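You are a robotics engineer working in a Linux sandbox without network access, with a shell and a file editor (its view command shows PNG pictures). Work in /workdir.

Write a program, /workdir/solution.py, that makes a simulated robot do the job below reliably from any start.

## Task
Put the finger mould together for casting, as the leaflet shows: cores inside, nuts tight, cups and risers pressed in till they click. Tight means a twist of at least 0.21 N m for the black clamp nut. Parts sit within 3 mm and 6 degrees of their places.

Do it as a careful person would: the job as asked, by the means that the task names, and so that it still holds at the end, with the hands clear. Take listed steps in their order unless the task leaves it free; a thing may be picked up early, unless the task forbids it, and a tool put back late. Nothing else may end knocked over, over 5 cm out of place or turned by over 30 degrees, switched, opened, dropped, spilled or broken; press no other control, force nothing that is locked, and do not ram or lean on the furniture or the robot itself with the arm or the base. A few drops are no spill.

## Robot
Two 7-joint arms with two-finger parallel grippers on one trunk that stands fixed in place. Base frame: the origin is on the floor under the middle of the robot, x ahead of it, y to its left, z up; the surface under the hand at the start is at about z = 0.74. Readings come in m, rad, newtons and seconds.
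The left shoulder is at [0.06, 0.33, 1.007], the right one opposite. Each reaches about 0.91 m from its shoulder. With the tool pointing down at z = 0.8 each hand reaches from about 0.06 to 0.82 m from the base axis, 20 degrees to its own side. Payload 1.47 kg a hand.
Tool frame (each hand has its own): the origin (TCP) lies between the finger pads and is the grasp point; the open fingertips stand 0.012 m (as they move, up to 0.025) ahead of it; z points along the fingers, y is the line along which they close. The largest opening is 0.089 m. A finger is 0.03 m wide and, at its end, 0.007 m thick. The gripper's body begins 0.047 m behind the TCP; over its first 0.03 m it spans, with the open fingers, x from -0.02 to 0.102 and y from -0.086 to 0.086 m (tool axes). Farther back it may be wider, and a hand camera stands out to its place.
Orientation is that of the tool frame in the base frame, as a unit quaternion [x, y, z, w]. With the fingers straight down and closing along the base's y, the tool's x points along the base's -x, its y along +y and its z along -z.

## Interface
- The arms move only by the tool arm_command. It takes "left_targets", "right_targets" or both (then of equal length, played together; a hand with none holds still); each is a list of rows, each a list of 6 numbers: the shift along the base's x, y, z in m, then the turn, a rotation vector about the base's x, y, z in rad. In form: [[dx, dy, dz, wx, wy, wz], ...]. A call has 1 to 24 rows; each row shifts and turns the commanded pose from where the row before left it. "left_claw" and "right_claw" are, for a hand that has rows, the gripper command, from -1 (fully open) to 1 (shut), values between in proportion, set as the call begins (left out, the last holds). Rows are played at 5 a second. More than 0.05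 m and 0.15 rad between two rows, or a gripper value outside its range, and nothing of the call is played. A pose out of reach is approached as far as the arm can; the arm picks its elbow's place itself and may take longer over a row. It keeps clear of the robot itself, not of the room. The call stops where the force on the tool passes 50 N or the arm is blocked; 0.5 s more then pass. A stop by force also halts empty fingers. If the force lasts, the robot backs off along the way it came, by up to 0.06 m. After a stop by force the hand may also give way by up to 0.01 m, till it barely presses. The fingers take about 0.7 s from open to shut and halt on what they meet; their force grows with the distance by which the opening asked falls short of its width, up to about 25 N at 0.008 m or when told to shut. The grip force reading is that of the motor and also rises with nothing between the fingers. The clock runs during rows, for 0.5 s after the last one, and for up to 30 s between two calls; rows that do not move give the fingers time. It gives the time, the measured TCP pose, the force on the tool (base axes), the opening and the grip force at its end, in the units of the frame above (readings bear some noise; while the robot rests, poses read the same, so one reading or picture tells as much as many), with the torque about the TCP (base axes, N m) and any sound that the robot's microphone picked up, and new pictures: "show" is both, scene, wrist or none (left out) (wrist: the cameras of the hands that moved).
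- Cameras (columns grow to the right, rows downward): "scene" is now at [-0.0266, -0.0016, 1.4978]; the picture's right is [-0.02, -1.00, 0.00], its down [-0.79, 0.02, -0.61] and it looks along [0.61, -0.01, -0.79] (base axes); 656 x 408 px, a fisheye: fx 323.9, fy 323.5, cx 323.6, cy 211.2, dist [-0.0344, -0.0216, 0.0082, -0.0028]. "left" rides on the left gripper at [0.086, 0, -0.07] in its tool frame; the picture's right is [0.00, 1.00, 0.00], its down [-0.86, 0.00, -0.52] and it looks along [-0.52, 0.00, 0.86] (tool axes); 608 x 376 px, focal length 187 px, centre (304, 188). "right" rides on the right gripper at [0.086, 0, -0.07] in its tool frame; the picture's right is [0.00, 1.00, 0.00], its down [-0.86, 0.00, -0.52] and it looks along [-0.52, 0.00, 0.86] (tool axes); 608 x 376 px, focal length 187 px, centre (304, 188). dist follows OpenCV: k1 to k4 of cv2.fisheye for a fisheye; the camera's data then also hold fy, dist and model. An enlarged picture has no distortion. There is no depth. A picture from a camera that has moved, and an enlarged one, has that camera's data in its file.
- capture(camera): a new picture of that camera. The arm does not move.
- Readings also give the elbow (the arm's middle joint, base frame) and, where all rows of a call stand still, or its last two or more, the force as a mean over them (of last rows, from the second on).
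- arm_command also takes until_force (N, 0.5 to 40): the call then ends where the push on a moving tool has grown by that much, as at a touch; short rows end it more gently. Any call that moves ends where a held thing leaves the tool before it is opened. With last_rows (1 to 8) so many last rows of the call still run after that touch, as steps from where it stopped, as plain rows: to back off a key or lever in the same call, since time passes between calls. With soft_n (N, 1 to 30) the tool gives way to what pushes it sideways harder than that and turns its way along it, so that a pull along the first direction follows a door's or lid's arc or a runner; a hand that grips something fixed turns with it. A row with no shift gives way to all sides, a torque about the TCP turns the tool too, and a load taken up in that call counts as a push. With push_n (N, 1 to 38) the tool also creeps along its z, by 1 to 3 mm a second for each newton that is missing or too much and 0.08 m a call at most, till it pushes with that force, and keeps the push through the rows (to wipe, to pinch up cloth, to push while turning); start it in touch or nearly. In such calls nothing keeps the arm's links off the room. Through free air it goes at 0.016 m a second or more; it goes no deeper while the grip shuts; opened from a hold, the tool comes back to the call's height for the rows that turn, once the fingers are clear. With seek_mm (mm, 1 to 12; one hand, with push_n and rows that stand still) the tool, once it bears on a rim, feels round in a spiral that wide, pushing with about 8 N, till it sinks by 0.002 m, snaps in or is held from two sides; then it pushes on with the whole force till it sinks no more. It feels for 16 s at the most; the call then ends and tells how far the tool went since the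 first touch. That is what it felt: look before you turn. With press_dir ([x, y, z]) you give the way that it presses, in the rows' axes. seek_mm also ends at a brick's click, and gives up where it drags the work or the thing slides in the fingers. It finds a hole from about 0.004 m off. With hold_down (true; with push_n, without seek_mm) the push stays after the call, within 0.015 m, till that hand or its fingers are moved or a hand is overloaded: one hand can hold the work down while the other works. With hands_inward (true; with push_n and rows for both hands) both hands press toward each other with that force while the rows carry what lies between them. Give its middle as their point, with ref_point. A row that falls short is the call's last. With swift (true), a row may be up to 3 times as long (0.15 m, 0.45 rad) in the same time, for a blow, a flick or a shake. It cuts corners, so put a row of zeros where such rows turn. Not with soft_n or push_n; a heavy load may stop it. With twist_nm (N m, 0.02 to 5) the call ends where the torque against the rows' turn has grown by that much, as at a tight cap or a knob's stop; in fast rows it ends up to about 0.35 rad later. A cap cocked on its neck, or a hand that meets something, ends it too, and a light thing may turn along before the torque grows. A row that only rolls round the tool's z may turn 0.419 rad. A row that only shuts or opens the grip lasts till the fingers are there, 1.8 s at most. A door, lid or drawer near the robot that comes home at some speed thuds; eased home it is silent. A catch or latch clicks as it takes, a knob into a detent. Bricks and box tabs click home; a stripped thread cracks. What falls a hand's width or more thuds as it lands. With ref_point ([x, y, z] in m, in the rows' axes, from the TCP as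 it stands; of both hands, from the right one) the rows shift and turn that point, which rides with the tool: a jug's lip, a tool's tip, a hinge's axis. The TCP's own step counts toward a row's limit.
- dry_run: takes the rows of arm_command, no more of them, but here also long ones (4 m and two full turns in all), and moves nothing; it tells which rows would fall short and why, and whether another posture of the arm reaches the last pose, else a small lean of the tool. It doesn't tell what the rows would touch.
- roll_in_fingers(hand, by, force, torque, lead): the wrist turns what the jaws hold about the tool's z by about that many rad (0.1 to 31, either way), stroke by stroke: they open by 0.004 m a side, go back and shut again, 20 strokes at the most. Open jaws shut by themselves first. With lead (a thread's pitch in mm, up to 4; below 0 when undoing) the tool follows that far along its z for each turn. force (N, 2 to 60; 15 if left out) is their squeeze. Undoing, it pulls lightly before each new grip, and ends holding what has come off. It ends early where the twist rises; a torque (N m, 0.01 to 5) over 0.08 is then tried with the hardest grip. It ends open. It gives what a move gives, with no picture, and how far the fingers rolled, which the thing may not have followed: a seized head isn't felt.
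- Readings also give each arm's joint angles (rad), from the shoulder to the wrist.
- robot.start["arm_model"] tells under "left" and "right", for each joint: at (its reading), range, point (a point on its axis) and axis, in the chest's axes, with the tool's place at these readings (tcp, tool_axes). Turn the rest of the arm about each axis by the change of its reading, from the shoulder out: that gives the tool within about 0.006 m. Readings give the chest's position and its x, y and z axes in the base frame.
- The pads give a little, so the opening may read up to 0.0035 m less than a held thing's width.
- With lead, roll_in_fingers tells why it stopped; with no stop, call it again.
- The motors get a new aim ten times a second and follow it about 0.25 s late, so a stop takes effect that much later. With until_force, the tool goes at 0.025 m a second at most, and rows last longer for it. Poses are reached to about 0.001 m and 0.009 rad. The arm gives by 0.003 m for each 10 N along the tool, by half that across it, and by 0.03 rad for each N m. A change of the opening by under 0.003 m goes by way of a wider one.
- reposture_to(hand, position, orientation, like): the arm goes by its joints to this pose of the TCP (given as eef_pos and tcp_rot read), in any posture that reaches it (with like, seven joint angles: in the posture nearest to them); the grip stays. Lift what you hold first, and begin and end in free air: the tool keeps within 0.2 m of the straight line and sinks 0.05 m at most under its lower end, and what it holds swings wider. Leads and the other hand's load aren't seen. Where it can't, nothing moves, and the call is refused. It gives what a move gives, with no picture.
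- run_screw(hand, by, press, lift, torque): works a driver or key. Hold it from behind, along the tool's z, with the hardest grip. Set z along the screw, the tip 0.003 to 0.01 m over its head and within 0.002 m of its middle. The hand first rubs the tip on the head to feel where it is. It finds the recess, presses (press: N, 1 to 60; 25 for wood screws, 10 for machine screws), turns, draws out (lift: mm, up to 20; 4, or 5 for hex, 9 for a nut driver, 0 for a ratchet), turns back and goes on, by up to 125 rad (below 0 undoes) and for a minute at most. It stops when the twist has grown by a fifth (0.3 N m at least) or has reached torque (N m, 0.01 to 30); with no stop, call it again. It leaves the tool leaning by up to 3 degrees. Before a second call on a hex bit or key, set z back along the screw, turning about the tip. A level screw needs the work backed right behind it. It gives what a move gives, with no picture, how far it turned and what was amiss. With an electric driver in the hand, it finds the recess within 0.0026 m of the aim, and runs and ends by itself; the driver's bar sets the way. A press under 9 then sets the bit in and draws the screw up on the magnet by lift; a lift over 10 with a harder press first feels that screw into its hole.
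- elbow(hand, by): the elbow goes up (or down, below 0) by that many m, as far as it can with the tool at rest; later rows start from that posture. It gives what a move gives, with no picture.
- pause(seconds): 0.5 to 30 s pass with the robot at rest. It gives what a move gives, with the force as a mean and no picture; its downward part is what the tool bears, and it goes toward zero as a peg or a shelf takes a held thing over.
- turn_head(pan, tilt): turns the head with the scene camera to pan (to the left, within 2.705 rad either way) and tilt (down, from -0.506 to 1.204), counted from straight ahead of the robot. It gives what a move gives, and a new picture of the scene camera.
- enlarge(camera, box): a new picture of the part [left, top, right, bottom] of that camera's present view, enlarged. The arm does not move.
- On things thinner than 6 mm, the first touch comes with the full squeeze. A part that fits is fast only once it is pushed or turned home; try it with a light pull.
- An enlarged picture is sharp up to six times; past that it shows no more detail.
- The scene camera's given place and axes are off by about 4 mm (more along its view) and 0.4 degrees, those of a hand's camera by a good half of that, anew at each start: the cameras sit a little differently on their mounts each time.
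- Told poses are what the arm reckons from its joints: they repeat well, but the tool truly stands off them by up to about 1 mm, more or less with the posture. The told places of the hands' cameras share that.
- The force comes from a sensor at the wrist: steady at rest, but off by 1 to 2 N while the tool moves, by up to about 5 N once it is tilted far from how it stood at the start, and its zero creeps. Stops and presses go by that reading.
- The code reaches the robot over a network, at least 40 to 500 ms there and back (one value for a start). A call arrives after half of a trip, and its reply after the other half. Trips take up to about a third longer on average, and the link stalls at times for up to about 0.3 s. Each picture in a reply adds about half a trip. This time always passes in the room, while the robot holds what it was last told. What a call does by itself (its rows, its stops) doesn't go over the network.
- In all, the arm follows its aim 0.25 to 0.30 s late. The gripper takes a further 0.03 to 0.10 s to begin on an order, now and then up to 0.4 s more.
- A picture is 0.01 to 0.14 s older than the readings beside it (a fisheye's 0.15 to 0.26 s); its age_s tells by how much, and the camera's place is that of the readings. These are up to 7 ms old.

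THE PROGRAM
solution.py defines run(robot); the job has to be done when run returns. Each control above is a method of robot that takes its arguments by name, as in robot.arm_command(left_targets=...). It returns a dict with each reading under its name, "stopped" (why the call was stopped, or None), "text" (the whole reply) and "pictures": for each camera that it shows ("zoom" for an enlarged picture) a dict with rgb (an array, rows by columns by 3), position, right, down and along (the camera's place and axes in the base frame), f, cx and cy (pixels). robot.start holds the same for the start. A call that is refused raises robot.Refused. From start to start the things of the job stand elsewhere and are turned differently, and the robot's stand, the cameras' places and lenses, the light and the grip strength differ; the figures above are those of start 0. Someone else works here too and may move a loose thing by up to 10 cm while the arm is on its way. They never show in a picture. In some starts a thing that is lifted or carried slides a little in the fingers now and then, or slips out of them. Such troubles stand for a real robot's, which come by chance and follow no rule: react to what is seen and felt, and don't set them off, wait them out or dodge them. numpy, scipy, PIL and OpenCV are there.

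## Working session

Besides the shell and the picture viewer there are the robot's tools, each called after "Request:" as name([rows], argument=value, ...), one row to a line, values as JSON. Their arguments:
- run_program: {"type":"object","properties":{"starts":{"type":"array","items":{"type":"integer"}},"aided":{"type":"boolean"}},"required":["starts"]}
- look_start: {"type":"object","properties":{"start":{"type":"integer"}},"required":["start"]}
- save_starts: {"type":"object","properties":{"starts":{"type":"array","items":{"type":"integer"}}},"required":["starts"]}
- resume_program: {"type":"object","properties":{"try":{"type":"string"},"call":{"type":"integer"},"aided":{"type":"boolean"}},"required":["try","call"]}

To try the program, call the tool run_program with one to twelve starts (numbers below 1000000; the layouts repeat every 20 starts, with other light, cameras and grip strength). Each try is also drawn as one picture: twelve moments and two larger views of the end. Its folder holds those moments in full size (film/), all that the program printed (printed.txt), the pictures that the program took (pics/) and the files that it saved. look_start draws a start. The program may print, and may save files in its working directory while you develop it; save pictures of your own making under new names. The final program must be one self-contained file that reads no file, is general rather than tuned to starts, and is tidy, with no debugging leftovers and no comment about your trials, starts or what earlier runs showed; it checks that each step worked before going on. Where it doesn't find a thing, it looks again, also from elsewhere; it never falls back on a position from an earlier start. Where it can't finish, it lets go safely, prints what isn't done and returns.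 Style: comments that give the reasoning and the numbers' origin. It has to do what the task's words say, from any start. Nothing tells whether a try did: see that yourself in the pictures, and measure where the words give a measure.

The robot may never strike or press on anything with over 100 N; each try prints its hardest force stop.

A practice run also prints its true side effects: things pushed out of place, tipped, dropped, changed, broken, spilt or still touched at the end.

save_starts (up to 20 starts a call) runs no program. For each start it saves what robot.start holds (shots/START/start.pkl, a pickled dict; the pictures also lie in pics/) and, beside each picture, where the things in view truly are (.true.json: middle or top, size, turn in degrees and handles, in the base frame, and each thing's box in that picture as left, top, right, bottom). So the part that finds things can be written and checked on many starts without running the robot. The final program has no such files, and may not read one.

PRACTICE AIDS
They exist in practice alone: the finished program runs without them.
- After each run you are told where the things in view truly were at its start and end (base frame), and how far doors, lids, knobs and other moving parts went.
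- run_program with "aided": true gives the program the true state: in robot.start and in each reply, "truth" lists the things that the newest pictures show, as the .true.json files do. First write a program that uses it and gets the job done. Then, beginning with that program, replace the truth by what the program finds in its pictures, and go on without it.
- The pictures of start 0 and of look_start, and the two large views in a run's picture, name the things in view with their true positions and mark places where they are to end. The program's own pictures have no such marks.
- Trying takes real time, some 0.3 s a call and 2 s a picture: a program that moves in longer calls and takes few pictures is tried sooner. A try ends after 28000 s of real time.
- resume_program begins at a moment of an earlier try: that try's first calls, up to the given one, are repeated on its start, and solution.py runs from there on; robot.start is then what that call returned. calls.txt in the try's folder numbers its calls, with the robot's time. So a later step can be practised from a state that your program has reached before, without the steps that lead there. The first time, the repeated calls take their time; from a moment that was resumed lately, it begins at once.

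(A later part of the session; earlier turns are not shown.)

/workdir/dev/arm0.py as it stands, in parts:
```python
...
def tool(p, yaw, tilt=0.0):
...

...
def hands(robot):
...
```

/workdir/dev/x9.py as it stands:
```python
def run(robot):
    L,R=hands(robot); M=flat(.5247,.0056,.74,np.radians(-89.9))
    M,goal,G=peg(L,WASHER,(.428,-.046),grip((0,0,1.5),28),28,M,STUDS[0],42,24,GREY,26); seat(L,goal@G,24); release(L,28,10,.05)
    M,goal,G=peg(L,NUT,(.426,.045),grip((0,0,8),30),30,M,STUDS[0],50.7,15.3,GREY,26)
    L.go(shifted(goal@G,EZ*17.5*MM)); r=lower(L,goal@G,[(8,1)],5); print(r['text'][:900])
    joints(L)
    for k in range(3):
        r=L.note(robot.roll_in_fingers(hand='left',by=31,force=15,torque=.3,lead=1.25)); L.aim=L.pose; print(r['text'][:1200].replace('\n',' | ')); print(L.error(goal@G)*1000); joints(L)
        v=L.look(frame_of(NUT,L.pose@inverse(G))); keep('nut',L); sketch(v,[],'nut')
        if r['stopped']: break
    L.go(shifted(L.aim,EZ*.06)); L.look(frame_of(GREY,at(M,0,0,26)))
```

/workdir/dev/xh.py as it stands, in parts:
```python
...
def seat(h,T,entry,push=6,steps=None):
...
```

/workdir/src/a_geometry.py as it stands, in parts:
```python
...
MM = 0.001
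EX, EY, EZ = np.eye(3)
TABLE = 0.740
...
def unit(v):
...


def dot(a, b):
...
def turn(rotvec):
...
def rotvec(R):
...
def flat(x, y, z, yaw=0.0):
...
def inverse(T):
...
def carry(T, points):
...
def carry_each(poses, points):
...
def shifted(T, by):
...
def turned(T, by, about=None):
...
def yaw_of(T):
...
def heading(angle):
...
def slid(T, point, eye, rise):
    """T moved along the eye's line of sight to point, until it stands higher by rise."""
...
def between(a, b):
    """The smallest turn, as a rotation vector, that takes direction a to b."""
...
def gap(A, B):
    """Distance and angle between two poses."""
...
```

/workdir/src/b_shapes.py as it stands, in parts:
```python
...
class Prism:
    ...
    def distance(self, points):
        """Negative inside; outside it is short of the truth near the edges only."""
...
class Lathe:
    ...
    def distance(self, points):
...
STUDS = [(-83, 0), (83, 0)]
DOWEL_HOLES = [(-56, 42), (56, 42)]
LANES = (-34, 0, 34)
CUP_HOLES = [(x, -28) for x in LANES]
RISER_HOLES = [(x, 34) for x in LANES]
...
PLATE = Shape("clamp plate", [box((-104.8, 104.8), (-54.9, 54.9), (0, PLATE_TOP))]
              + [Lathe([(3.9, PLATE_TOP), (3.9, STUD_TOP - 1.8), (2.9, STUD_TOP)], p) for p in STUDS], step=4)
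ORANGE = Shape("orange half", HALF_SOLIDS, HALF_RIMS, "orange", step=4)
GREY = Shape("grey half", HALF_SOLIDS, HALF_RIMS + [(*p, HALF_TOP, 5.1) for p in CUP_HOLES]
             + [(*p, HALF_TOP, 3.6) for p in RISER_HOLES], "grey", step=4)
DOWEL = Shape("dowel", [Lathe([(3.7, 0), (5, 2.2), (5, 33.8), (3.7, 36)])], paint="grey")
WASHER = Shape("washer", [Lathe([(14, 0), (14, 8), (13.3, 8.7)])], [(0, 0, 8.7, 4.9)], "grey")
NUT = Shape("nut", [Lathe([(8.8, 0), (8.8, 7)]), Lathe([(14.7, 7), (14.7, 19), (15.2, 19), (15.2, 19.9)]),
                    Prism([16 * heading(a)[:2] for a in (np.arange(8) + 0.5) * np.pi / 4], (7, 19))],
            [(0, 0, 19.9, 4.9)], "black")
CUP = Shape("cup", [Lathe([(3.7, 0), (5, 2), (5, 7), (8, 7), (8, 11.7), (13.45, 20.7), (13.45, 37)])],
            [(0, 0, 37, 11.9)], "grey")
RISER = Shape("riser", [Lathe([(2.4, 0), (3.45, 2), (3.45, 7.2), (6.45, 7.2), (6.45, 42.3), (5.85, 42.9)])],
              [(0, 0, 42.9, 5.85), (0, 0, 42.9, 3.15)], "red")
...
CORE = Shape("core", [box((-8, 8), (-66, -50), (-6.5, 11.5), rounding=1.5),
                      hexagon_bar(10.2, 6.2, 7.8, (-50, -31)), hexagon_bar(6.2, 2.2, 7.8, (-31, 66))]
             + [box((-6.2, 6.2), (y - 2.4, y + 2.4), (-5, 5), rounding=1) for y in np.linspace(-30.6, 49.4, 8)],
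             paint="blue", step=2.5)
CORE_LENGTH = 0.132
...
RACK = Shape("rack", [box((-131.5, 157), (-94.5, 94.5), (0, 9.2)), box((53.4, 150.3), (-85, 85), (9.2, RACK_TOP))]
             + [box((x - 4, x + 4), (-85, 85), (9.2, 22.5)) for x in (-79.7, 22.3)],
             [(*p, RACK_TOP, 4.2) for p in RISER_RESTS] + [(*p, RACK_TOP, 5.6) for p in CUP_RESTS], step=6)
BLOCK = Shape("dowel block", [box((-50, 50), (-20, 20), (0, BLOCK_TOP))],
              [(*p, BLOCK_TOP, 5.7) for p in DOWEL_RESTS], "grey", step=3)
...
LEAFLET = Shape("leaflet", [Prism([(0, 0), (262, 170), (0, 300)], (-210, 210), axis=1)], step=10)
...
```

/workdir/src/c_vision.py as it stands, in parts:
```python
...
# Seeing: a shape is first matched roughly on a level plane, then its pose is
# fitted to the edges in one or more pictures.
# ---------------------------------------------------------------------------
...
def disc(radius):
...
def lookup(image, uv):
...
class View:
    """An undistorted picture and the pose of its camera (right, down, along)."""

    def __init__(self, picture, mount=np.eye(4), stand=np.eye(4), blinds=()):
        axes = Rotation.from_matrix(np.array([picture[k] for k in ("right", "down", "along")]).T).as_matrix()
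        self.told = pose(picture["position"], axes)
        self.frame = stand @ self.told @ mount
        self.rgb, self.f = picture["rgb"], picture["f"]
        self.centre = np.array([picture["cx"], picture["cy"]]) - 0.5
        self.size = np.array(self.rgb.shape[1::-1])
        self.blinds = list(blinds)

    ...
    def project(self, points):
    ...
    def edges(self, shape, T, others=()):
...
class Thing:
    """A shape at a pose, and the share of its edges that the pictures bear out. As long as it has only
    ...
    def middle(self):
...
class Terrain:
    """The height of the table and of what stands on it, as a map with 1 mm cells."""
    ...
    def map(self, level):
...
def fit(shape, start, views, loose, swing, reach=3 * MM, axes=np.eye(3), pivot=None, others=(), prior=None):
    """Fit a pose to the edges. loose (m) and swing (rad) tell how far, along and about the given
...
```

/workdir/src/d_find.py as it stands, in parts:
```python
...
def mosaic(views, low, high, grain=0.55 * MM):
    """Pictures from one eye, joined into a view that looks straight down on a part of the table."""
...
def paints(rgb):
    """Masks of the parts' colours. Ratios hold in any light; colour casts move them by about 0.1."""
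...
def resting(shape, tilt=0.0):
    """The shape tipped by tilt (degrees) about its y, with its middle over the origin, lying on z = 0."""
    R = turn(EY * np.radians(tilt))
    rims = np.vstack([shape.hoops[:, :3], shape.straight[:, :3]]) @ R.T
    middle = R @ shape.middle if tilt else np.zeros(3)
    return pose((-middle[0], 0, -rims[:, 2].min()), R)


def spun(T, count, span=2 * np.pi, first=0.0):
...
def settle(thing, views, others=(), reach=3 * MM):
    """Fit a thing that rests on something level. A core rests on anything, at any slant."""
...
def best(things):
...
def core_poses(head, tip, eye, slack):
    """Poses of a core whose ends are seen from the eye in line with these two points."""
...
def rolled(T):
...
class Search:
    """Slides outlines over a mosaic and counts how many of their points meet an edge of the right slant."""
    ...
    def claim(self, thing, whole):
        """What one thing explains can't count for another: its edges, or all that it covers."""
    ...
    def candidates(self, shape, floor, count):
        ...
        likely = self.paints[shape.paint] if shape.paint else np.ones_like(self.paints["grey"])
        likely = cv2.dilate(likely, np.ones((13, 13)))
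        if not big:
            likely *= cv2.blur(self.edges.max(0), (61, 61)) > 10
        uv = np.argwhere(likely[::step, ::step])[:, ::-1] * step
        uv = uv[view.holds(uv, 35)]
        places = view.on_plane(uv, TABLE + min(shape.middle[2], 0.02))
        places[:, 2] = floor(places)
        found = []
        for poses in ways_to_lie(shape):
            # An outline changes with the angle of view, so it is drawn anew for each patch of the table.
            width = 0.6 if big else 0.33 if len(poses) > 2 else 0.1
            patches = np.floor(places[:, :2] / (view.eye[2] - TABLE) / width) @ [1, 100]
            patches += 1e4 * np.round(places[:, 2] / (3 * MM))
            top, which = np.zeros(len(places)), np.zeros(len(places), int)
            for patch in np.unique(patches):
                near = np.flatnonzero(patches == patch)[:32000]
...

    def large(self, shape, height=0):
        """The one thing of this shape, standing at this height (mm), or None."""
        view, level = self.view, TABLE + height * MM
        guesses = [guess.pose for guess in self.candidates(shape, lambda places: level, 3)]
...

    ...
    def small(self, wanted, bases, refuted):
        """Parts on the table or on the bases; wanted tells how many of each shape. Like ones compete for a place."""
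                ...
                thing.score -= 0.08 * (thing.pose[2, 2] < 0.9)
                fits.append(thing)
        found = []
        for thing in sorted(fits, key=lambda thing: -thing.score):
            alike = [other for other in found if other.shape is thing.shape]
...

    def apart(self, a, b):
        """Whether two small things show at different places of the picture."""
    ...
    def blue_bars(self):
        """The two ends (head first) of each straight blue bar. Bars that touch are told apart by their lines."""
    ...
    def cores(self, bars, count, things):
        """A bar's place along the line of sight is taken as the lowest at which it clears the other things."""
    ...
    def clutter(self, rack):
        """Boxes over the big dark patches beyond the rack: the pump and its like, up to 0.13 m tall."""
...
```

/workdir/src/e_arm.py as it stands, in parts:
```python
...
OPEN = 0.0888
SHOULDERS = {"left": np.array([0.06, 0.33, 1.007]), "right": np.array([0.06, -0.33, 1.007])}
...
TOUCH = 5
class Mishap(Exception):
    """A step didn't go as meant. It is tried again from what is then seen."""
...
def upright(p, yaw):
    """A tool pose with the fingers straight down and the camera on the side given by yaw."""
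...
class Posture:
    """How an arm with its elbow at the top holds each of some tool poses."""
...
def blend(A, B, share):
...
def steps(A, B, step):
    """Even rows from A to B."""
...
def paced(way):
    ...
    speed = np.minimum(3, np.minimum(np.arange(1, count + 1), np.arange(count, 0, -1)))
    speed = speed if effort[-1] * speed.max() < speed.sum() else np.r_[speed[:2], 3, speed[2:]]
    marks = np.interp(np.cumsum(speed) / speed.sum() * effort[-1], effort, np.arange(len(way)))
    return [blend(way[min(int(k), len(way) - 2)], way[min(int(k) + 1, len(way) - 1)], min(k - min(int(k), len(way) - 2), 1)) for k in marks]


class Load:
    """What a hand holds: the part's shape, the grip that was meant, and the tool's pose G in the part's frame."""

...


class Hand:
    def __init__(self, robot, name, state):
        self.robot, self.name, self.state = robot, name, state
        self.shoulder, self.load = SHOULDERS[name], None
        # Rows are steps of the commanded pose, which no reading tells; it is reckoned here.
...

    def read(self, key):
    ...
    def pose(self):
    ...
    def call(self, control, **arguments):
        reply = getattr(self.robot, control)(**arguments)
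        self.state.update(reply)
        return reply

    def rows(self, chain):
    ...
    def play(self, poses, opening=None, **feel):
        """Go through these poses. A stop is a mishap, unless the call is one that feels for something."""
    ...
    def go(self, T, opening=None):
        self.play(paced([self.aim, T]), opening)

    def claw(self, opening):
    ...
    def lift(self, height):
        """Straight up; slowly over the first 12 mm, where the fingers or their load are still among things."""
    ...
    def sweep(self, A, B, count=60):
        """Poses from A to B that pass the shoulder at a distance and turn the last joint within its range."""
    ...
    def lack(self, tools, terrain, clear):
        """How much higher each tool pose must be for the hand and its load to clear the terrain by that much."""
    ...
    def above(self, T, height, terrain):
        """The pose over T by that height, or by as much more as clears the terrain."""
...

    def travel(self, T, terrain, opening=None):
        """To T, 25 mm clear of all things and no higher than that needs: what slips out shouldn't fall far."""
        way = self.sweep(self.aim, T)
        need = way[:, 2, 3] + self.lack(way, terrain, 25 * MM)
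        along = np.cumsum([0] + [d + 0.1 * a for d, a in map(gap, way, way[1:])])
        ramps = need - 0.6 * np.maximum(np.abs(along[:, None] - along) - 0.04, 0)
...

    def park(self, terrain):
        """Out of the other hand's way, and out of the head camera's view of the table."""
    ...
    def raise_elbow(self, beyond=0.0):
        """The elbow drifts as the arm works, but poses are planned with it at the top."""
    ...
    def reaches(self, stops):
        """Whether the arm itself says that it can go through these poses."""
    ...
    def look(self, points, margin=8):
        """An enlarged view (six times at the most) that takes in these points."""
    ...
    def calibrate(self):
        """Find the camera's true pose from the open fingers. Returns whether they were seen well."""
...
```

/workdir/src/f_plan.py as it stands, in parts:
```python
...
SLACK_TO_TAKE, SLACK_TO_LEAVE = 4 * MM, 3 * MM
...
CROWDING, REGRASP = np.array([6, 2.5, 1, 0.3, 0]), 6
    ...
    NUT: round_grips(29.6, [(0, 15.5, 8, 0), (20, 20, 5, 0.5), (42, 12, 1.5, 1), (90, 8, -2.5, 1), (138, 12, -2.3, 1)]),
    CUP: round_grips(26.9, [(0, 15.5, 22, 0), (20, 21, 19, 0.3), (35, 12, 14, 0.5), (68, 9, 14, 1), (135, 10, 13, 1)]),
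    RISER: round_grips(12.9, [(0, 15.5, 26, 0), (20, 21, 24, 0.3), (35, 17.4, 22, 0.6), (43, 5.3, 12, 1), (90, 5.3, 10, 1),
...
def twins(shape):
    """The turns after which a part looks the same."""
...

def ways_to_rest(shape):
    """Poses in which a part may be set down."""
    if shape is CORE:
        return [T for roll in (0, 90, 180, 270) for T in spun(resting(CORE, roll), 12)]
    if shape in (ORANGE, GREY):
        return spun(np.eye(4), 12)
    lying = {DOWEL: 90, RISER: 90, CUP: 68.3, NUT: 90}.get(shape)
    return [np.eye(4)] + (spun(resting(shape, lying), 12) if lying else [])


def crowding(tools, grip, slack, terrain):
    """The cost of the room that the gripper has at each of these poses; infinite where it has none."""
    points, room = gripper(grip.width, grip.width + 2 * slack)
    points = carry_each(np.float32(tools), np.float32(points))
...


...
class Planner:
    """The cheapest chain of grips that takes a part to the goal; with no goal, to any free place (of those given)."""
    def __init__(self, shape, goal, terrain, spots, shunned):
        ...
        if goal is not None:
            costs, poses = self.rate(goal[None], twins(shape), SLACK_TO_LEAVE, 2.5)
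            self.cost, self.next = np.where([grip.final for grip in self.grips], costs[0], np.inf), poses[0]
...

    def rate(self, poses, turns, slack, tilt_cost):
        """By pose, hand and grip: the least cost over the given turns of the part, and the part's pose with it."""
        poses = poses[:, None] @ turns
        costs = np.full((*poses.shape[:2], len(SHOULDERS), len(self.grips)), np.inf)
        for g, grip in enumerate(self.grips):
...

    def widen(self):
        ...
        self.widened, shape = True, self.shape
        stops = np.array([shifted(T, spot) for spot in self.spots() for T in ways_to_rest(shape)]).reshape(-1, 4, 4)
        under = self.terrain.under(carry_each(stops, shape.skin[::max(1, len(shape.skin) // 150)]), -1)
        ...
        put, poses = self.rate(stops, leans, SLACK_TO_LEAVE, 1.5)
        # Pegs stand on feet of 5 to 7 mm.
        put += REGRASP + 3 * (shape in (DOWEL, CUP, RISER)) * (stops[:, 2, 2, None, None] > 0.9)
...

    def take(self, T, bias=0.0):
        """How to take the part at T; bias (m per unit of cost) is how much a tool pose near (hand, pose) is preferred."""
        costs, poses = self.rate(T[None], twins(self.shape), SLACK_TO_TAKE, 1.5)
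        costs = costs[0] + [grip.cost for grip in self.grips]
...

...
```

```bash
cd /workdir; python3 - <<'E'
s=open('src/e_arm.py').read()
a=s.index("    speed = speed if effort"); b=s.index("class Load")
s=s[:a]+'''    marks = np.interp(np.cumsum(speed) / speed.sum() * effort[-1], effort, np.arange(len(way)))
    return [blend(way[int(k)], way[min(int(k) + 1, len(way) - 1)], k % 1) for k in marks]


'''+s[b:]
s=s.replace("self.shoulder, self.load = SHOULDERS[name], None","self.shoulder, self.load, self.sounds = SHOULDERS[name], None, \"\"")
s=s.replace("        self.state.update(reply)\n","        self.state.update(reply)\n        self.sounds += str(reply.get(\"heard\") or \"\")\n")
open('src/e_arm.py','w').write(s)

s=open('src/f_plan.py').read()
a=s.index("def ways_to_rest"); b=s.index("def crowding")
s=s[:a]+'''def ways_to_rest(shape):
    """Poses in which a part may be left on the table, each with three in which it may be let go for that:
    a core or a cup that leans a little settles by itself, which spares the hand some tilt."""
    tilts = {CORE: (0, 90, 180, 270), ORANGE: (0,), GREY: (0,), WASHER: (0,), CUP: (0, 68.3)}.get(shape, (0, 90))
    ways = []
    for tilt in tilts:
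        leans = (0, 14, -14) if shape is CORE else (0, 10, 21) if tilt and shape is CUP else (0, 0, 0)
        count = 12 if tilt or shape in (CORE, ORANGE, GREY) else 1
        ways += zip(*(spun(resting(shape, tilt + lean), count) for lean in leans))
    return np.array(ways)


'''+s[b:]
s=s.replace("costs, poses = self.rate(goal[None], twins(shape), SLACK_TO_LEAVE, 2.5)","costs, poses = self.rate((goal @ twins(shape))[None], SLACK_TO_LEAVE, 2.5)")
s=s.replace('''    def rate(self, poses, turns, slack, tilt_cost):
        """By pose, hand and grip: the least cost over the given turns of the part, and the part's pose with it."""
        poses = poses[:, None] @ turns
''','''    def rate(self, poses, slack, tilt_cost):
        """For each row of a part's poses, each hand and each grip: the least cost in the row, and its pose."""
''')
a=s.index("        stops = np.array([shifted"); b=s.index("        # Pegs stand on feet")
s=s[:a]+'''        ways = ways_to_rest(shape)
        leaving = np.array([pose(spot) @ ways for spot in self.spots()]).reshape(-1, 3, 4, 4)
        under = self.terrain.under(carry_each(leaving[:, 0], shape.skin[::max(1, len(shape.skin) // 150)]), -1)
        leaving = leaving[np.ptp(under, axis=1) < 0.3 * MM]
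        if not len(leaving):
            return
        stops, turns = leaving[:, 0], twins(shape)
        take = self.rate(stops[:, None] @ turns, SLACK_TO_TAKE, 1.5)[0] + [grip.cost for grip in self.grips]
        leaving = leaving if shape in (CORE, CUP) else leaving[:, :1]
        put, poses = self.rate((leaving[:, :, None] @ turns).reshape(len(stops), -1, 4, 4), SLACK_TO_LEAVE, 1.5)
'''+s[b:]
s=s.replace('''    def take(self, T, bias=0.0):
        """How to take the part at T; bias (m per unit of cost) is how much a tool pose near (hand, pose) is preferred."""
        costs, poses = self.rate(T[None], twins(self.shape), SLACK_TO_TAKE, 1.5)''','''    def take(self, T):
        """How to take the part that lies at T."""
        costs, poses = self.rate((T @ twins(self.shape))[None], SLACK_TO_TAKE, 1.5)''')
s=s.replace("(135, 10, 13, 1)","(135, 12, 13.5, 1)")
open('src/f_plan.py','w').write(s)

s=open('src/d_find.py').read()
s=s.replace("rims = np.vstack([shape.hoops[:, :3], shape.straight[:, :3]]) @ R.T","rims = np.vstack([shape.hoops[:, :3]] + [solid.corners for solid in shape.solids if isinstance(solid, Prism)]) @ R.T")
s=s.replace('''        found = []
        for thing in sorted(fits, key=lambda thing: -thing.score):
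            alike = [other for other in found if other.shape is thing.shape]
            taken = found + [other for other in refuted if other.shape is thing.shape]
            if thing.score > 0.42 and len(alike) < wanted[thing.shape] and all(self.apart(thing, other) for other in taken):
                found.append(thing)
''','''        def rank(thing):
            return 0.15 * sum(other.shape is thing.shape and not self.apart(thing, other) for other in refuted) - thing.score

        found = []
        for thing in sorted(fits, key=rank):
            alike = [other for other in found if other.shape is thing.shape]
            if thing.score > 0.42 and len(alike) < wanted[thing.shape] and all(self.apart(thing, other) for other in found):
                found.append(thing)
''').replace("                fits.append(thing)\n        def rank","                fits.append(thing)\n\n        def rank")
open('src/d_find.py','w').write(s)
E
cat > src/g_room.py <<'E'


# ---------------------------------------------------------------------------
# What is known of the table, and how it is kept up to date.
# ---------------------------------------------------------------------------

COUNTS = {ORANGE: 1, GREY: 1, DOWEL: 2, CORE: 3, WASHER: 2, NUT: 2, CUP: 3, RISER: 3}
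# The stretch of table that the arms can reach.
NEAR_RIGHT, FAR_LEFT = np.array([0.17, -0.52]), np.array([0.84, 0.68])
# The share of its edges that must show in a close view for a thing to count as seen.
SEEN = 0.55


def fisheye_pixel(picture, point):
    q = np.array([picture[axis] for axis in ("right", "down", "along")]) @ (point - picture["position"])
    angle = np.arctan2(np.hypot(q[0], q[1]), q[2])
    bent = angle * (1 + np.dot(picture["dist"], angle ** np.array([2, 4, 6, 8])))
    return [picture["cx"], picture["cy"]] + picture["f"] * bent * unit(q[:2])


def match(thing, view, others):
    """Fit a thing in a close view, from starts around where it is expected; the nearest good fit counts."""
    shape, starts = thing.shape, [thing.pose]
    step, rings = (6 * MM, 2) if shape.radius > 0.05 and shape is not CORE else (3 * MM, 1)
    if thing.eye is not None and rings == 1:
        # From afar it can't be told on which level a part stands that is close to an edge.
        levels = np.unique(np.round(Terrain(others).under(thing.skin, 3) - thing.skin[:, 2].min(), 3))
        starts += [slid(thing.pose, thing.middle, thing.eye, rise) for rise in levels if 2 * MM < abs(rise) < 0.025][:3]
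    fits = []
    for x, y in sorted(product(range(-rings, rings + 1), repeat=2), key=np.linalg.norm):
        fits += [settle(Thing(shape, shifted(T, step * np.array([x, y, 0]))), [view], others, step) for T in starts]
        if best(fits).score > 0.8:
            break
    found = settle(best(fits), [view], others, 1.5 * MM)
    if shape is NUT:
        found = best([settle(Thing(NUT, found.pose @ flat(0, 0, 0, yaw)), [view], others, 1.5 * MM) for yaw in (0, 0.26, -0.26)])
    if found.score < 0.65:
        # It may rest askew on something.
        askew = [fit(shape, shifted(found.pose, rise * EZ), [view], 0.006, 0.2, 4 * MM, others=others) for rise in (0, 4 * MM)]
        found = best(askew) if best(askew).score > found.score + 0.15 else found
    return found


class Room:
    def __init__(self, robot):
        state = dict(robot.start)
        self.robot, self.hands = robot, {name: Hand(robot, name, state) for name in SHOULDERS}
        self.fixtures, self.loose, self.refuted = [], [], []
        # The mould: its pose, its parts with their poses in its frame, and the same as things in the room.
        self.mould, self.built, self.assembly = None, [(PLATE, np.eye(4))], []
        # The head camera's true pose is its told one, moved by this.
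        self.stand = np.eye(4)

    @property
    def things(self):
        return self.fixtures + self.assembly + self.loose

    def terrain(self, without=()):
        return Terrain([thing for thing in self.things if thing not in without])

    def around(self, thing):
        """The things that may hide a part of this one."""
        return [other for other in self.things if other is not thing and other.shape is not LEAFLET
                and np.min(other.shape.distance(carry(inverse(other.pose), thing.corners))) < 0.04]

    @property
    def top(self):
        """Which of the mould's parts is the uppermost of the three big ones."""
        return max(k for k, (shape, _) in enumerate(self.built) if shape in (PLATE, ORANGE, GREY))

    def set_mould(self, T):
        """Take the mould's pose from that of its top. The plate is alike both ways round, so it is
        counted such that the cores' heads point to the robot, or else to its left."""
        yaw = yaw_of(T)
        if self.top == 0 and np.cos(yaw - (-1.9 if self.mould is None else yaw_of(self.mould))) < 0:
            yaw += np.pi
        self.mould = flat(T[0, 3], T[1, 3], TABLE, yaw)
        self.assembly = [Thing(shape, self.mould @ place) for shape, place in self.built]

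    def add(self, shape, place):
        self.built.append((shape, place))
        self.assembly.append(Thing(shape, self.mould @ place))

    def replace(self, old, new):
        for things in (self.fixtures, self.loose):
            if old in things:
                things[things.index(old)] = new

    def outstanding(self, shape):
        """How many of these parts are neither in the mould nor in a hand."""
        held = [hand.load.shape for hand in self.hands.values() if hand.load]
        return COUNTS[shape] - ([built for built, _ in self.built] + held).count(shape)

    def use(self, name):
        """The named hand; the other one makes way."""
        for hand in self.hands.values():
            if hand.name != name:
                hand.park(self.terrain())
        self.hands[name].raise_elbow(0.06)
        return self.hands[name]

    def vantage(self, point, height, across=None):
        """Bring a hand's camera over a point, if need be with this direction running across its picture."""
        yaws = np.arange(12) * np.pi / 6 if across is None else np.arctan2(across[0], -across[1]) + np.array([0, np.pi])
        options, terrain = [], self.terrain()
        for hand, yaw, back in product(self.hands.values(), yaws, (0.0, 0.04, 0.09)):
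            T = hand.above(upright(point - back * heading(yaw), yaw), height, terrain)
            cost = Posture(hand.shoulder, T).strain + 20 * (back + T[2, 3]) + 2 * gap(hand.pose, T)[0]
            options.append((cost, hand.name, T))
        cost, name, T = min(options, key=lambda option: option[0])
        if np.isinf(cost):
            raise Mishap("no hand can look there")
        self.use(name).travel(T, terrain, OPEN)
        return self.hands[name]

    def survey(self):
        """Take stock of the whole table with the head camera, from eight enlarged pictures."""
        for hand in self.hands.values():
            hand.park(self.terrain())
        head, views = self.robot.turn_head(pan=0.15, tilt=1.0)["pictures"]["scene"], []
        for (x, half), y in product(((0.33, 62), (0.62, 54)), (-0.3, -0.02, 0.26, 0.54)):
            u, v = fisheye_pixel(head, np.array([x, y, TABLE + 0.01]))
            reply = self.robot.enlarge(camera="scene", box=[int(k) for k in (u - half, v - half, u + half, v + half)])
            views.append(View(reply["pictures"]["zoom"], self.stand))
        self.take_stock(mosaic(views, NEAR_RIGHT, FAR_LEFT))

    def take_stock(self, view):
        search, fixtures, loose = Search(view), [], []
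        top, place = self.built[self.top]
        for shape in (RACK, ORANGE, GREY, PLATE, BLOCK):
            if shape is top:
                found = search.large(shape, place[2, 3])
                if found and (self.mould is None or gap(found.pose, self.mould @ place)[0] > 4 * MM):
                    self.set_mould(found.pose)
            elif shape in (RACK, BLOCK):
                fixtures.append(search.large(shape))
            elif shape is not PLATE and self.outstanding(shape):
                loose.append(search.large(shape))
        if self.mould is None:
            raise Mishap("the clamp plate isn't to be seen")
        fixtures, loose = [thing for thing in fixtures if thing], [thing for thing in loose if thing]
        leaflet = search.leaflet(self.mould[0, 3] + 0.06)
        bases = fixtures + loose + self.assembly
        loose += self.parts(search, {shape: self.outstanding(shape) for shape in COUNTS}, bases, self.assembly)
        fixtures += search.clutter(fixtures[0]) if fixtures and fixtures[0].shape is RACK else []
        for thing in fixtures + loose + [leaflet] * bool(leaflet):
            thing.eye = view.eye
        self.fixtures = self.merged(self.fixtures, fixtures + [leaflet] * bool(leaflet), lambda shape: shape in (RACK, BLOCK, LEAFLET))
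        self.loose = self.merged(self.loose, loose, self.outstanding)

    def parts(self, search, wanted, bases, known):
        """The cores and small parts in a search, other than the known ones."""
        for thing in known:
            if thing.shape not in (PLATE, ORANGE, GREY, RACK):
                search.claim(thing, True)
        bars, found = search.blue_bars(), []
        for kinds in ((NUT, RISER), (CUP, WASHER, DOWEL)):
            found += search.small({shape: wanted[shape] for shape in kinds if wanted.get(shape)}, bases, self.refuted)
        return found + search.cores(bars, wanted.get(CORE, 0), bases + found)

    @staticmethod
    def merged(old, new, count):
        """The new things; but a close sighting stays if it still fits, and so does a thing that was overlooked."""
        def same(a, b):
            reach = 0.015 if a.shape is CORE else 0.004
            axis = 1 if a.shape.radius > 0.05 else 2
            return a.shape is b.shape and np.linalg.norm(a.middle - b.middle) < reach and a.pose[:3, axis] @ b.pose[:3, axis] > 0.98

        things = [next((known for known in old if known.eye is None and same(known, thing)), thing) for thing in new]
        for known in old:
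            alike = [thing for thing in things if thing.shape is known.shape]
            if len(alike) < count(known.shape) and all(np.linalg.norm(thing.middle - known.middle) > 0.02 for thing in alike):
                things.append(known)
        return things

    def align(self):
        """The head camera's given pose is off by mm. Close looks at the big things tell by how much."""
        afar, close = [], []
        big = [thing for thing in self.things if thing.shape in (PLATE, ORANGE, GREY, RACK, BLOCK)]
        eye = next(thing.eye for thing in self.things if thing.eye is not None)
        for thing in sorted(big, key=lambda thing: -thing.middle[1]):
            hand = self.vantage(thing.middle, 0.06 + 0.8 * thing.shape.radius)
            found = match(thing, hand.look(thing.corners, 16), self.around(thing))
            if found.score > SEEN:
                afar.append(thing.pose[:3, 3])
                close.append(found.pose[:3, 3])
                self.set_mould(found.pose) if thing.shape is PLATE else self.replace(thing, found)

        def stand(x):
            return shifted(turned(np.eye(4), x[3:], eye), x[:3])

        def truly(points, T):
            start, rays = carry(T, eye), (points - eye) @ T[:3, :3].T
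            return start + rays * (points[:, 2:] - start[2]) / rays[:, 2:]

        def misfit(x):
            off = truly(np.reshape(afar, (-1, 3)), stand(x)) - np.reshape(close, (-1, 3))
            return np.r_[off[:, :2].ravel() / MM, x[:3] / 0.005, x[3:] / 0.007]

        self.stand = stand(optimize.least_squares(misfit, np.zeros(6), loss="soft_l1", f_scale=2, x_scale=0.005).x)
        for thing in [thing for thing in self.things if thing.eye is not None]:
            by = truly(thing.middle[None], self.stand)[0] - thing.middle
            self.replace(thing, Thing(thing.shape, shifted(thing.pose, by), thing.score, carry(self.stand, eye)))

    def search_near(self, hand, centre, half, grain=0.55 * MM):
        """A search in what a hand's camera sees of a square of the table."""
        square = centre * [1, 1, 0] + [(x, y, z) for x, y, z in product((-half, half), (-half, half), (TABLE, TABLE + 0.03))]
        view = hand.look(square)
        view.blinds += [Thing(hand.load.shape, view.tool @ inverse(hand.load.G))] if hand.load else []
        return Search(mosaic([view], centre[:2] - 1.3 * half, centre[:2] + 1.3 * half, grain))

    def find_near(self, hand, shape, centre, half):
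        """Add what a hand's camera finds there of this kind of part. Returns whether there was any."""
        search = self.search_near(hand, centre, half)
        if shape in (ORANGE, GREY):
            found = [thing for thing in [search.large(shape)] if thing]
        else:
            known = [thing for thing in self.things if np.linalg.norm(thing.middle - centre) < 2 * half + thing.shape.radius]
            bases = [thing for thing in known if thing.shape.radius > 0.05 and thing.shape is not LEAFLET]
            found = self.parts(search, {shape: 1}, bases, known)
        found = [thing for thing in found if thing.score > SEEN]
        self.loose += [Thing(shape, thing.pose, thing.score, search.view.eye) for thing in found]
        return bool(found)

    def comb(self, shape):
        """Look for a part with the hands' cameras, which see what is hidden from the head."""
        for y, x in product(np.arange(0.54, -0.45, -0.19), (0.29, 0.47, 0.65)):
            centre = np.array([x, y, TABLE])
            try:
                if self.find_near(self.vantage(centre, 0.16), shape, centre, 0.11):
                    return
            except Mishap:
                continue

    def inspect(self, core):
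        """A core's height, slant and roll only show from close by. Returns the core as it lies, or None."""
        view = self.vantage(core.middle, 0.09, core.pose[:3, 1]).look(core.corners, 20)
        ends = carry(core.pose, np.outer([-0.5, 0.5], EY) * CORE_LENGTH)
        poses = np.array(core_poses(*ends, core.eye, 7 * MM) + [core.pose])
        within = cv2.distanceTransform(paints(view.rgb)["blue"], cv2.DIST_L2, 3)
        within = np.minimum(within, 3 * MM * view.f / np.linalg.norm(view.eye - core.middle))
        merit = lookup(within, view.project(carry_each(poses, np.outer(np.linspace(-0.064, 0.064, 33), EY)))).mean(1)
        others, fits = self.around(core), []
        for _ in range(4):
            T = poses[merit.argmax()]
            merit[np.abs(poses[:, :3, 3] - T[:3, 3]).max(1) < 3.5 * MM] = -1
            fits += [settle(Thing(CORE, R), [view]) for R in rolled(T)]
        found = best([settle(Thing(CORE, R), [view], others, 2 * MM) for R in rolled(best(fits).pose)])
        return self.confirm(core, found)

    def sight(self, hand, thing):
        """Look closely at a part, and at its neighbours. Returns the part as it lies, or None."""
        near = [other for other in self.loose if other.eye is not None and other.shape.radius < 0.05
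                and np.linalg.norm(other.middle - thing.middle) < 0.05 and other is not thing]
        view = hand.look(np.vstack([part.corners for part in [thing] + near]), 12)
        for other in near:
            found = match(other, view, self.around(other))
            if found.score > 0.7 and len(view.edges(other.shape, found.pose)[0]) > 40:
                self.replace(other, found)
        return self.confirm(thing, match(thing, view, self.around(thing)))

    def confirm(self, thing, found):
        if found.score < SEEN:
            self.loose.remove(thing)
            self.refuted.append(thing)
            return None
        self.replace(thing, found)
        return found

    def sight_mould(self, hand):
        """Find the mould from where the hand is. Returns whether it was near to where it was expected."""
        top, place = self.assembly[self.top], self.built[self.top][1]
        view = hand.look(top.corners)
        view.blinds += [Thing(hand.load.shape, view.tool @ inverse(hand.load.G))] if hand.load else []
        found = match(top, view, self.assembly[self.top + 1:])
        if found.score > SEEN:
            self.set_mould(found.pose)
            return True
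        hand.lift(0.1)
        found = self.search_near(hand, top.middle, 0.22, 1.1 * MM).large(top.shape, place[2, 3])
        if not found:
            raise Mishap("the mould isn't where it was")
        self.set_mould(found.pose)
        return False

    def spots(self, shunning=()):
        """Free, level places on the table or the rack's board, away from these points. The table's edges
        aren't known, so only the stretch between the big things counts."""
        feet = [carry(thing.pose, [(0, -0.2, 0), (0, 0.2, 0)]) if thing.shape is LEAFLET else thing.middle + 0.7 * (thing.corners - thing.middle)
                for thing in self.things + self.vacated if thing.shape in (PLATE, ORANGE, GREY, RACK, BLOCK, LEAFLET)]
        inside = np.zeros(Terrain.SIZE, np.uint8)
        cv2.fillConvexPoly(inside, cv2.convexHull((np.vstack(feet)[:, :2] / MM - Terrain.FIRST)[:, ::-1].astype(np.int32)), 1)
        heights = self.terrain().map(0)
        even = (cv2.morphologyEx(heights, cv2.MORPH_GRADIENT, disc(1)) < 0.3 * MM) & (heights < TABLE + 9.6 * MM)
        room = cv2.distanceTransform(inside * even, cv2.DIST_L2, 3)
        for point, radius in shunning:
            cv2.circle(room, (point[:2] / MM - Terrain.FIRST)[::-1].astype(int).tolist(), int(radius / MM), 0, -1)
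        spots = []
        while room.max() > 24 and len(spots) < 30:
            i, j = np.unravel_index(room.argmax(), room.shape)
            spots.append(np.r_[(Terrain.FIRST + [i, j]) * MM, heights[i, j]])
            cv2.circle(room, (int(j), int(i)), 60, 0, -1)
        return spots
E
python3 - <<'E'
s=open('/workdir/src/g_room.py').read()
s=s.replace("self.fixtures, self.loose, self.refuted = [], [], []","self.fixtures, self.loose, self.refuted, self.vacated = [], [], [], []")
open('/workdir/src/g_room.py','w').write(s)
s=open('/workdir/src/c_vision.py').read()
s=s.replace("def __init__(self, picture, mount=np.eye(4), stand=np.eye(4), blinds=()):","def __init__(self, picture, stand=np.eye(4), blinds=()):").replace("self.frame = stand @ self.told @ mount","self.frame = stand @ self.told")
open('/workdir/src/c_vision.py','w').write(s)
s=open('/workdir/src/d_find.py').read()
s=s.replace('''    def large(self, shape, height=0):
        """The one thing of this shape, standing at this height (mm), or None."""
        view, level = self.view, TABLE + height * MM''','''    def large(self, shape, height=0.0):
        """The one thing of this shape, standing so high over the table, or None."""
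        view, level = self.view, TABLE + height''')
open('/workdir/src/d_find.py','w').write(s)
E
cat > src/h_job.py <<'E'


# ---------------------------------------------------------------------------
# The job.
# ---------------------------------------------------------------------------

class Step:
    """A step of the leaflet: the parts' places in the mould's frame, and how far over its place a part first
    meets its hole or stud (all in mm)."""

    def __init__(self, shape, places, height, entry):
        self.shape, self.entry = shape, entry * MM
        self.places = [pose(np.array([x, y, height]) * MM) for x, y in places]


# Cores lie with 1.3 mm between their heads and the halves, so that the grey half can come down past the heads.
STEPS = [Step(ORANGE, [(0, 0)], 10, 56), Step(DOWEL, DOWEL_HOLES, 10, 16), Step(CORE, [(x, -9.3) for x in LANES], 26, 5),
         Step(GREY, [(0, 0)], 26, 40), Step(WASHER, STUDS, 42, 24), Step(NUT, STUDS, 50.7, 15.3),
         Step(CUP, CUP_HOLES, 35.5, 6.5), Step(RISER, RISER_HOLES, 35, 7)]
# A nut slides down its stud until it is this far over its seat; the studs are M8, with a pitch of 1.25 mm.
THREAD_START, PITCH = 8.1 * MM, 1.25
# The task asks for 0.21 N m; the rest allows for the error of the wrist's sensor.
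TIGHT = 0.3
# A part counts as home within this height of its place: half of what the task allows.
HOME = 1.5 * MM
MOST_MISHAPS = 10


def rests_on(upper, lower):
    """Whether a part of one thing lies over another, so that the other can't be lifted."""
    skin = upper.skin
    roof = Terrain([lower]).under(skin)
    over = roof > TABLE + MM
    return over.any() and np.all(skin[over, 2] > roof[over] - 4 * MM)


class Job:
    def __init__(self, robot):
        self.robot, self.room = robot, Room(robot)
        # Tool poses that have gone wrong, with a cost for trying them again.
        self.shunned = []

    @property
    def carrier(self):
        return next((hand for hand in self.room.hands.values() if hand.load), None)

    def begin(self):
        for hand in self.room.hands.values():
            if not hand.calibrate():
                hand.park(self.room.terrain())
                hand.calibrate()
        self.room.survey()
        self.room.align()

    def do(self, step):
        """Fill the places of one step. After a mishap the table is looked at anew."""
        mishaps = 0
        while step.places:
            try:
                self.advance(step, mishaps)
            except Mishap as mishap:
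                mishaps += 1
                print(f"{step.shape.name}: {mishap}")
                if mishaps > MOST_MISHAPS:
                    raise
                self.stale = True

    def advance(self, step, mishaps):
        room = self.room
        if self.carrier:
            self.put_away(self.carrier)
        if self.stale or len(self.parts(step)) < len(step.places):
            self.stale = False
            room.survey()
        if not self.parts(step) or mishaps % 4 == 3:
            room.comb(step.shape)
        for core in [part for part in room.loose if part.shape is CORE and part.eye is not None]:
            if not room.inspect(core) and step.shape is CORE:
                raise Mishap("a core isn't where it seemed to be")
        if not self.parts(step):
            raise Mishap("none is to be seen")
        part, place = self.choose(step)
        if place is None:
            self.move_aside(part)
        else:
            self.bring(part, step, place)

    def parts(self, step):
        return [part for part in self.room.loose if part.shape is step.shape]

    def planner(self, shape, place, without=(), shunning=()):
        room = self.room
        goal = None if place is None else room.mould @ place
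        return Planner(shape, goal, room.terrain(without), lambda: room.spots(without, shunning), self.shunned)

    def choose(self, step):
        """The next part and its place; or, with no place, a part that is in the way."""
        room, parts, shape = self.room, self.parts(step), step.shape
        costs, blockers = np.full((len(parts), len(step.places)), np.inf), []
        for (i, part), (k, place) in product(enumerate(parts), enumerate(step.places)):
            fitted = Thing(shape, room.mould @ place).skin
            blocking = [other for other in room.loose if other is not part and np.linalg.norm(other.middle - part.middle) < 0.2 and rests_on(other, part)]
            blocking += [other for other in room.loose if other is not part and np.linalg.norm(other.middle - fitted.mean(0)) < 0.2
                         and np.any(Terrain([other]).under(fitted, 2) > fitted[:, 2] - MM)]
            blockers += blocking
            if not blocking:
                costs[i, k] = self.planner(shape, place, [part]).take(part.pose).cost
        if np.isfinite(costs).any():
            # Of the best pairing of parts with places, a lying part goes first, while there is room for a leaning hand.
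            count = min(costs.shape)
            pairings = [list(zip(rows, columns)) for rows in permutations(range(len(parts)), count)
                        for columns in permutations(range(len(step.places)), count)]
            pairs = min(pairings, key=lambda pairs: sum(min(costs[pair], 1e3) for pair in pairs))
            i, k = min(pairs, key=lambda pair: costs[pair] - 5 * (shape is not CORE and parts[pair[0]].pose[2, 2] < 0.7))
            return parts[i], step.places[k]
        # What would be done if no loose part were there shows which ones are in the way.
        for part in parts if not blockers else ():
            planner = self.planner(shape, step.places[0], room.loose)
            take = planner.take(part.pose)
            for move in (take, planner.put(take.hand, take.grip)) if np.isfinite(take.cost) else ():
                blockers += [other for other in room.loose if other is not part
                             and crowding(move.tool[None], move.grip, SLACK_TO_TAKE, Terrain([other]))[0] > CROWDING[1]]
        for other in blockers:
            if np.isfinite(self.planner(other.shape, None, [other]).take(other.pose).cost):
                return other, None
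        self.shunned.clear()
        raise Mishap("no hand can get at it")

    def move_aside(self, part):
        print(f"moving a {part.shape.name} out of the way")
        shunning = [(part.middle, 0.1), (self.room.mould[:3, 3], 0.16 + part.shape.radius)]
        hand = self.take(part, None, shunning)
        self.set_down(hand, self.planner(part.shape, None, (), shunning).put(hand.name, hand.load.grip))

    def put_away(self, hand):
        hand.lift(0.03)
        self.set_down(hand, self.planner(hand.load.shape, None).put(hand.name, hand.load.grip))

    def bring(self, part, step, place):
        """Take a part to its place, over as many changes of grip as that needs."""
        for _ in range(5):
            hand = self.take(part, place)
            for _ in range(3):
                move = self.planner(part.shape, place).put(hand.name, hand.load.grip)
                if not move.final:
                    part = self.set_down(hand, move)
                    break
                if self.put_in(hand, move, step):
                    self.room.add(step.shape, place)
                    step.places[:] = [other for other in step.places if other is not place]
                    print(f"{step.shape.name} is in place")
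                    return
            else:
                raise Mishap("the mould wasn't found")
        raise Mishap("no good grip was found")

    def reachable(self, hand, move, onward=None):
        """Ask the arm itself; what it can't do is left out of later plans."""
        stops = [shifted(move.tool, 0.05 * EZ), move.tool]
        for last in (move, onward) if onward else (move,):
            stops += [] if last is move else [stops[0], shifted(last.tool, 0.05 * EZ), last.tool]
            if not hand.reaches(stops):
                hand.raise_elbow(0.01)
                if not hand.reaches(stops):
                    self.shunned.append((hand.name, last.tool, np.inf))
                    return False
        return True

    def take(self, part, place, shunning=()):
        """Look at a part from over its grasp, take it and lift it clear. Returns the hand."""
        room, shape, looked = self.room, part.shape, None
        for _ in range(12):
            planner = self.planner(shape, place, [part], shunning)
            move = planner.take(part.pose)
            if np.isinf(move.cost):
                raise Mishap("no hand can get at it")
            hand = room.use(move.hand)
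            if not self.reachable(hand, move, planner.put(move.hand, move.grip)):
                continue
            if looked is hand:
                break
            hand.travel(hand.above(move.tool, 0.05, room.terrain()), room.terrain(), OPEN)
            seen = room.sight(hand, part)
            if seen:
                part, looked = seen, hand
            elif shape.radius < 0.05 and room.find_near(hand, shape, part.middle, 0.05):
                part = room.loose[-1]
            else:
                self.shunned.append((hand.name, move.tool, 1))
                raise Mishap("it isn't where it seemed to be")
        else:
            raise Mishap("no grasp is in reach")
        terrain, grip = room.terrain(), move.grip
        opening = grip.width + 2 * SLACK_TO_TAKE
        hand.travel(shifted(move.tool, (hand.aim[2, 3] - move.tool[2, 3]) * EZ), terrain, opening, near=True)
        hand.go(shifted(move.tool, 0.022 * EZ))
        hand.play(steps(hand.aim, move.tool, 4 * MM), until_force=TOUCH)
        if hand.pose[2, 3] < move.tool[2, 3] + 2 * MM:
            hand.claw(0)
        if not -4 * MM < hand.opening - grip.width < 3.2 * MM:
            self.shunned.append((hand.name, move.tool, 3))
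            self.let_go(hand, opening)
            room.replace(part, Thing(shape, part.pose, part.score, carry(hand.pose, hand.camera[:3, 3])))
            raise Mishap("the fingers didn't close on it")
        # The pads centre the part and square it up; it keeps its place along and across them.
        off = inverse(move.tool) @ hand.pose
        hand.load = Load(shape, grip, grip.G @ pose(off[:3, 3] * [1, 0, 1], turn(rotvec(off[:3, :3]) * EY)))
        room.loose.remove(part)
        room.vacated.append(part)
        hand.lift(max(0.02, hand.lack(hand.aim[None], room.terrain(), 15 * MM)[0]))
        return hand

    def let_go(self, hand, opening):
        hand.load = None
        hand.claw(opening)
        hand.lift(max(0.05, hand.lack(hand.aim[None], self.room.terrain(), 10 * MM)[0]))

    def find_in_hand(self, hand):
        """Measure how the part sits between the pads. One camera tells its distance badly, so it is
        taken to be where it was gripped, unless it fits the picture clearly better as having slid."""
        load = hand.load
        view = hand.look(Thing(load.shape, hand.pose @ inverse(load.G)).corners)
        T, axes, pads = view.tool @ inverse(load.G), view.tool[:3, :3], carry(load.G, 0.018 * EZ)
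        found = fit(load.shape, T, [view], (1 * MM, 0.4 * MM, 0.4 * MM), (0.01, 0.02, 0.01), 2 * MM, axes, pads)
        if found.score < 0.85:
            starts = [shifted(turned(T, axes[:, 1] * pitch, carry(T, pads)), -drop * EZ)
                      for pitch in (0, 0.06, -0.06, 0.14, -0.14) for drop in (0, 3 * MM, 6 * MM)]
            slipped = best([fit(load.shape, start, [view], (3 * MM, 0.4 * MM, 2 * MM), (0.01, 0.08, 0.01), 3 * MM, axes, pads)
                            for start in starts])
            found = slipped if slipped.score > found.score + 0.06 else found
        if found.score > 0.4:
            load.G = inverse(found.pose) @ view.tool

    def lower(self, hand, T, entry, beyond=1.5 * MM):
        """Feel down to the tool pose T, most slowly where the part enters. Returns how far short it ends."""
        start, mouth, inside, end = (shifted(T, height * EZ) for height in (entry + 8 * MM, entry + 2 * MM, max(entry - 3 * MM, 0), -beyond))
        hand.go(start)
        hand.play(steps(start, mouth, 2 * MM) + steps(mouth, inside, MM) + steps(inside, end, 3 * MM if entry > 0.01 else MM), until_force=TOUCH)
        return hand.pose[2, 3] - T[2, 3]

    def set_down(self, hand, move):
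        """Leave the load on a free place. Returns it as a thing."""
        room, load = self.room, hand.load
        if np.isinf(move.cost):
            raise Mishap("there is no free place to set it down")
        hand.travel(hand.above(move.tool, 0.02, room.terrain()), room.terrain())
        self.find_in_hand(hand)
        if self.lower(hand, move.T @ load.G, 0, 3 * MM) > 5 * MM:
            self.shunned.append((hand.name, move.tool, np.inf))
            raise Mishap("something stands where it was to be set down")
        # It settles in the nearest of its ways to rest.
        turns = ways_to_rest(load.shape)[:, 0, None] @ twins(load.shape)
        T = max(turns.reshape(-1, 4, 4), key=lambda T: np.sum(T[:3, :3] * move.T[:3, :3]))
        T = shifted(T, carry(move.T, load.shape.middle) - carry(T, load.shape.middle))
        part = Thing(load.shape, shifted(T, (Thing(load.shape, move.T).skin[:, 2].min() - Thing(load.shape, T).skin[:, 2].min()) * EZ))
        room.loose.append(part)
        self.let_go(hand, load.grip.width + 2 * SLACK_TO_LEAVE)
        return part

    def put_in(self, hand, move, step):
        """Fit the load into the mould. Returns False, with the part still held, if the mould has been moved."""
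        room, load, shape = self.room, hand.load, step.shape
        place = inverse(room.mould) @ move.T
        for attempt in range(4):
            terrain = room.terrain()
            hover = hand.above(room.mould @ place @ load.grip.G, step.entry + 0.012, terrain)
            # A half hides what is under it, so the mould is looked at from beside it.
            asides = [hand.above(shifted(hover, side * 0.14 * room.mould[:3, 1]), 0, terrain) for side in (1, -1)]
            aside = min(asides, key=lambda T: Posture(hand.shoulder, T).strain + 30 * T[2, 3] + 3 * T[0, 3])
            hand.travel(aside if shape in (ORANGE, GREY) else hover, terrain, near=attempt > 0 and shape not in (ORANGE, GREY))
            if not room.sight_mould(hand):
                return False
            if shape in (ORANGE, GREY):
                hand.travel(hand.above(room.mould @ place @ load.grip.G, step.entry + 0.012, room.terrain()), room.terrain(), near=True)
            self.find_in_hand(hand)
            T, hand.sounds = room.mould @ place @ load.G, ""
            short = self.lower(hand, T, step.entry, 0.5 * MM if shape is CORE else 1.5 * MM)
            touch, wanted = short, THREAD_START + 2.5 * MM if shape is NUT else 3.5 * MM if shape in (CUP, RISER) else HOME
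            for _ in range(2 if shape is not CORE and attempt else 1 if shape is not CORE else 0):
                if short > wanted and "snap" not in hand.sounds:
                    hand.play([hand.aim] * 2, push_n=6, seek_mm=3 + attempt // 2, press_dir=[0, 0, -1])
                    short = hand.pose[2, 3] - T[2, 3]
            if short < wanted or "snap" in hand.sounds:
                if shape is NUT:
                    self.tighten(hand, T)
                if shape not in (CUP, RISER) or self.press(hand):
                    self.let_go(hand, load.grip.width + 2 * SLACK_TO_LEAVE)
                    self.check(hand, shape, place)
                    return True
            print(f"the {shape.name} didn't go home; it stopped {short / MM:.1f} mm short")
            # Where a peg met the top of the mould tells how far down it sits in the fingers.
            if shape in (DOWEL, CUP, RISER) and abs(touch - step.entry) < 5 * MM:
                load.G = shifted(load.G, (touch - step.entry) * EZ)
            hand.lift(max(hover[2, 3] - hand.aim[2, 3], 5 * MM))
        self.shunned.append((hand.name, move.tool, 3))
        raise Mishap("it wouldn't go in")

    def press(self, hand):
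        """Press a cup or a riser in until it clicks."""
        for force in (12, 22):
            hand.play(steps(hand.aim, shifted(hand.aim, -(3 + 0.3 * force) * MM * EZ), MM), until_force=force)
            if "snap" in hand.sounds:
                return True
        return False

    def tighten(self, hand, T):
        """Spin a nut down. The tool follows the thread, so its height tells whether the nut stopped on its seat."""
        hand.load = None
        for _ in range(6):
            reply = hand.call("roll_in_fingers", hand=hand.name, by=31, force=15, torque=TIGHT, lead=PITCH)
            hand.aim = hand.pose
            if "torque asked for" in (reply["stopped"] or ""):
                return
        self.let_go(hand, 0.04)
        raise Mishap("the nut didn't come tight")

    def check(self, hand, shape, place):
        """See that a part has stayed in its place; if it hasn't, it counts as loose again."""
        room = self.room
        meant = Thing(shape, room.mould @ place)
        view = hand.look(meant.corners)
        loose = 2 * MM if shape is CORE else (0.7 * MM, 0.7 * MM, 3 * MM)
        found = best([fit(shape, shifted(meant.pose, rise * EZ), [view], loose, 0.04, 2 * MM, others=room.assembly) for rise in (0, 3 * MM)])
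        off, angle = np.linalg.norm(found.middle - meant.middle), np.linalg.norm(between(found.pose[:3, 2], EZ))
        if found.score < 0.35:
            raise Mishap("it isn't to be seen in its place")
        if off > 2.2 * MM or angle > 0.07:
            room.loose.append(found)
            raise Mishap(f"it lies {off / MM:.1f} mm and {np.degrees(angle):.0f} degrees off its place")

    def end(self):
        """Set down what is still held, and take the hands away."""
        for action in [lambda: self.carrier and self.put_away(self.carrier)] + [lambda hand=hand: hand.park(self.room.terrain()) for hand in self.room.hands.values()]:
            try:
                action()
            except (Mishap, self.robot.Refused) as trouble:
                print(f"while clearing away: {trouble}")


def run(robot):
    job = Job(robot)
    job.stale = False
    try:
        job.begin()
        for step in STEPS:
            job.do(step)
    except (Mishap, robot.Refused) as trouble:
        print(f"giving up: {trouble}")
    job.end()
    left = [f"{len(step.places)} x {step.shape.name}" for step in STEPS if step.places]
    print("not done: " + ", ".join(left) if left else "the mould is together")
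E
python3 - <<'E'
s=open('/workdir/src/g_room.py').read()
s=s.replace("def spots(self, shunning=()):","def spots(self, without, shunning):").replace("heights = self.terrain().map(0)","heights = self.terrain(without).map(0)")
open('/workdir/src/g_room.py','w').write(s)
s=open('/workdir/src/e_arm.py').read()
s=s.replace('''    def travel(self, T, terrain, opening=None):
        """To T, 25 mm clear of all things and no higher than that needs: what slips out shouldn't fall far."""
        way = self.sweep(self.aim, T)
        need = way[:, 2, 3] + self.lack(way, terrain, 25 * MM)''','''    def travel(self, T, terrain, opening=None):
        """To T, 25 mm clear of all things (10 mm on a short way), and no higher: what slips out shouldn't fall far."""
        way = self.sweep(self.aim, T)
        short = gap(self.aim, T)[0] < 0.03 and gap(self.aim, T)[1] < 0.3
        need = way[:, 2, 3] + self.lack(way, terrain, 10 * MM if short else 25 * MM)''')
open('/workdir/src/e_arm.py','w').write(s)
s=open('/workdir/src/h_job.py').read()
s=s.replace(", opening, near=True)",", opening)").replace(", near=attempt > 0 and shape not in (ORANGE, GREY))",")").replace(", near=True)",")")
open('/workdir/src/h_job.py','w').write(s)
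E
```

```text
(no output)
```

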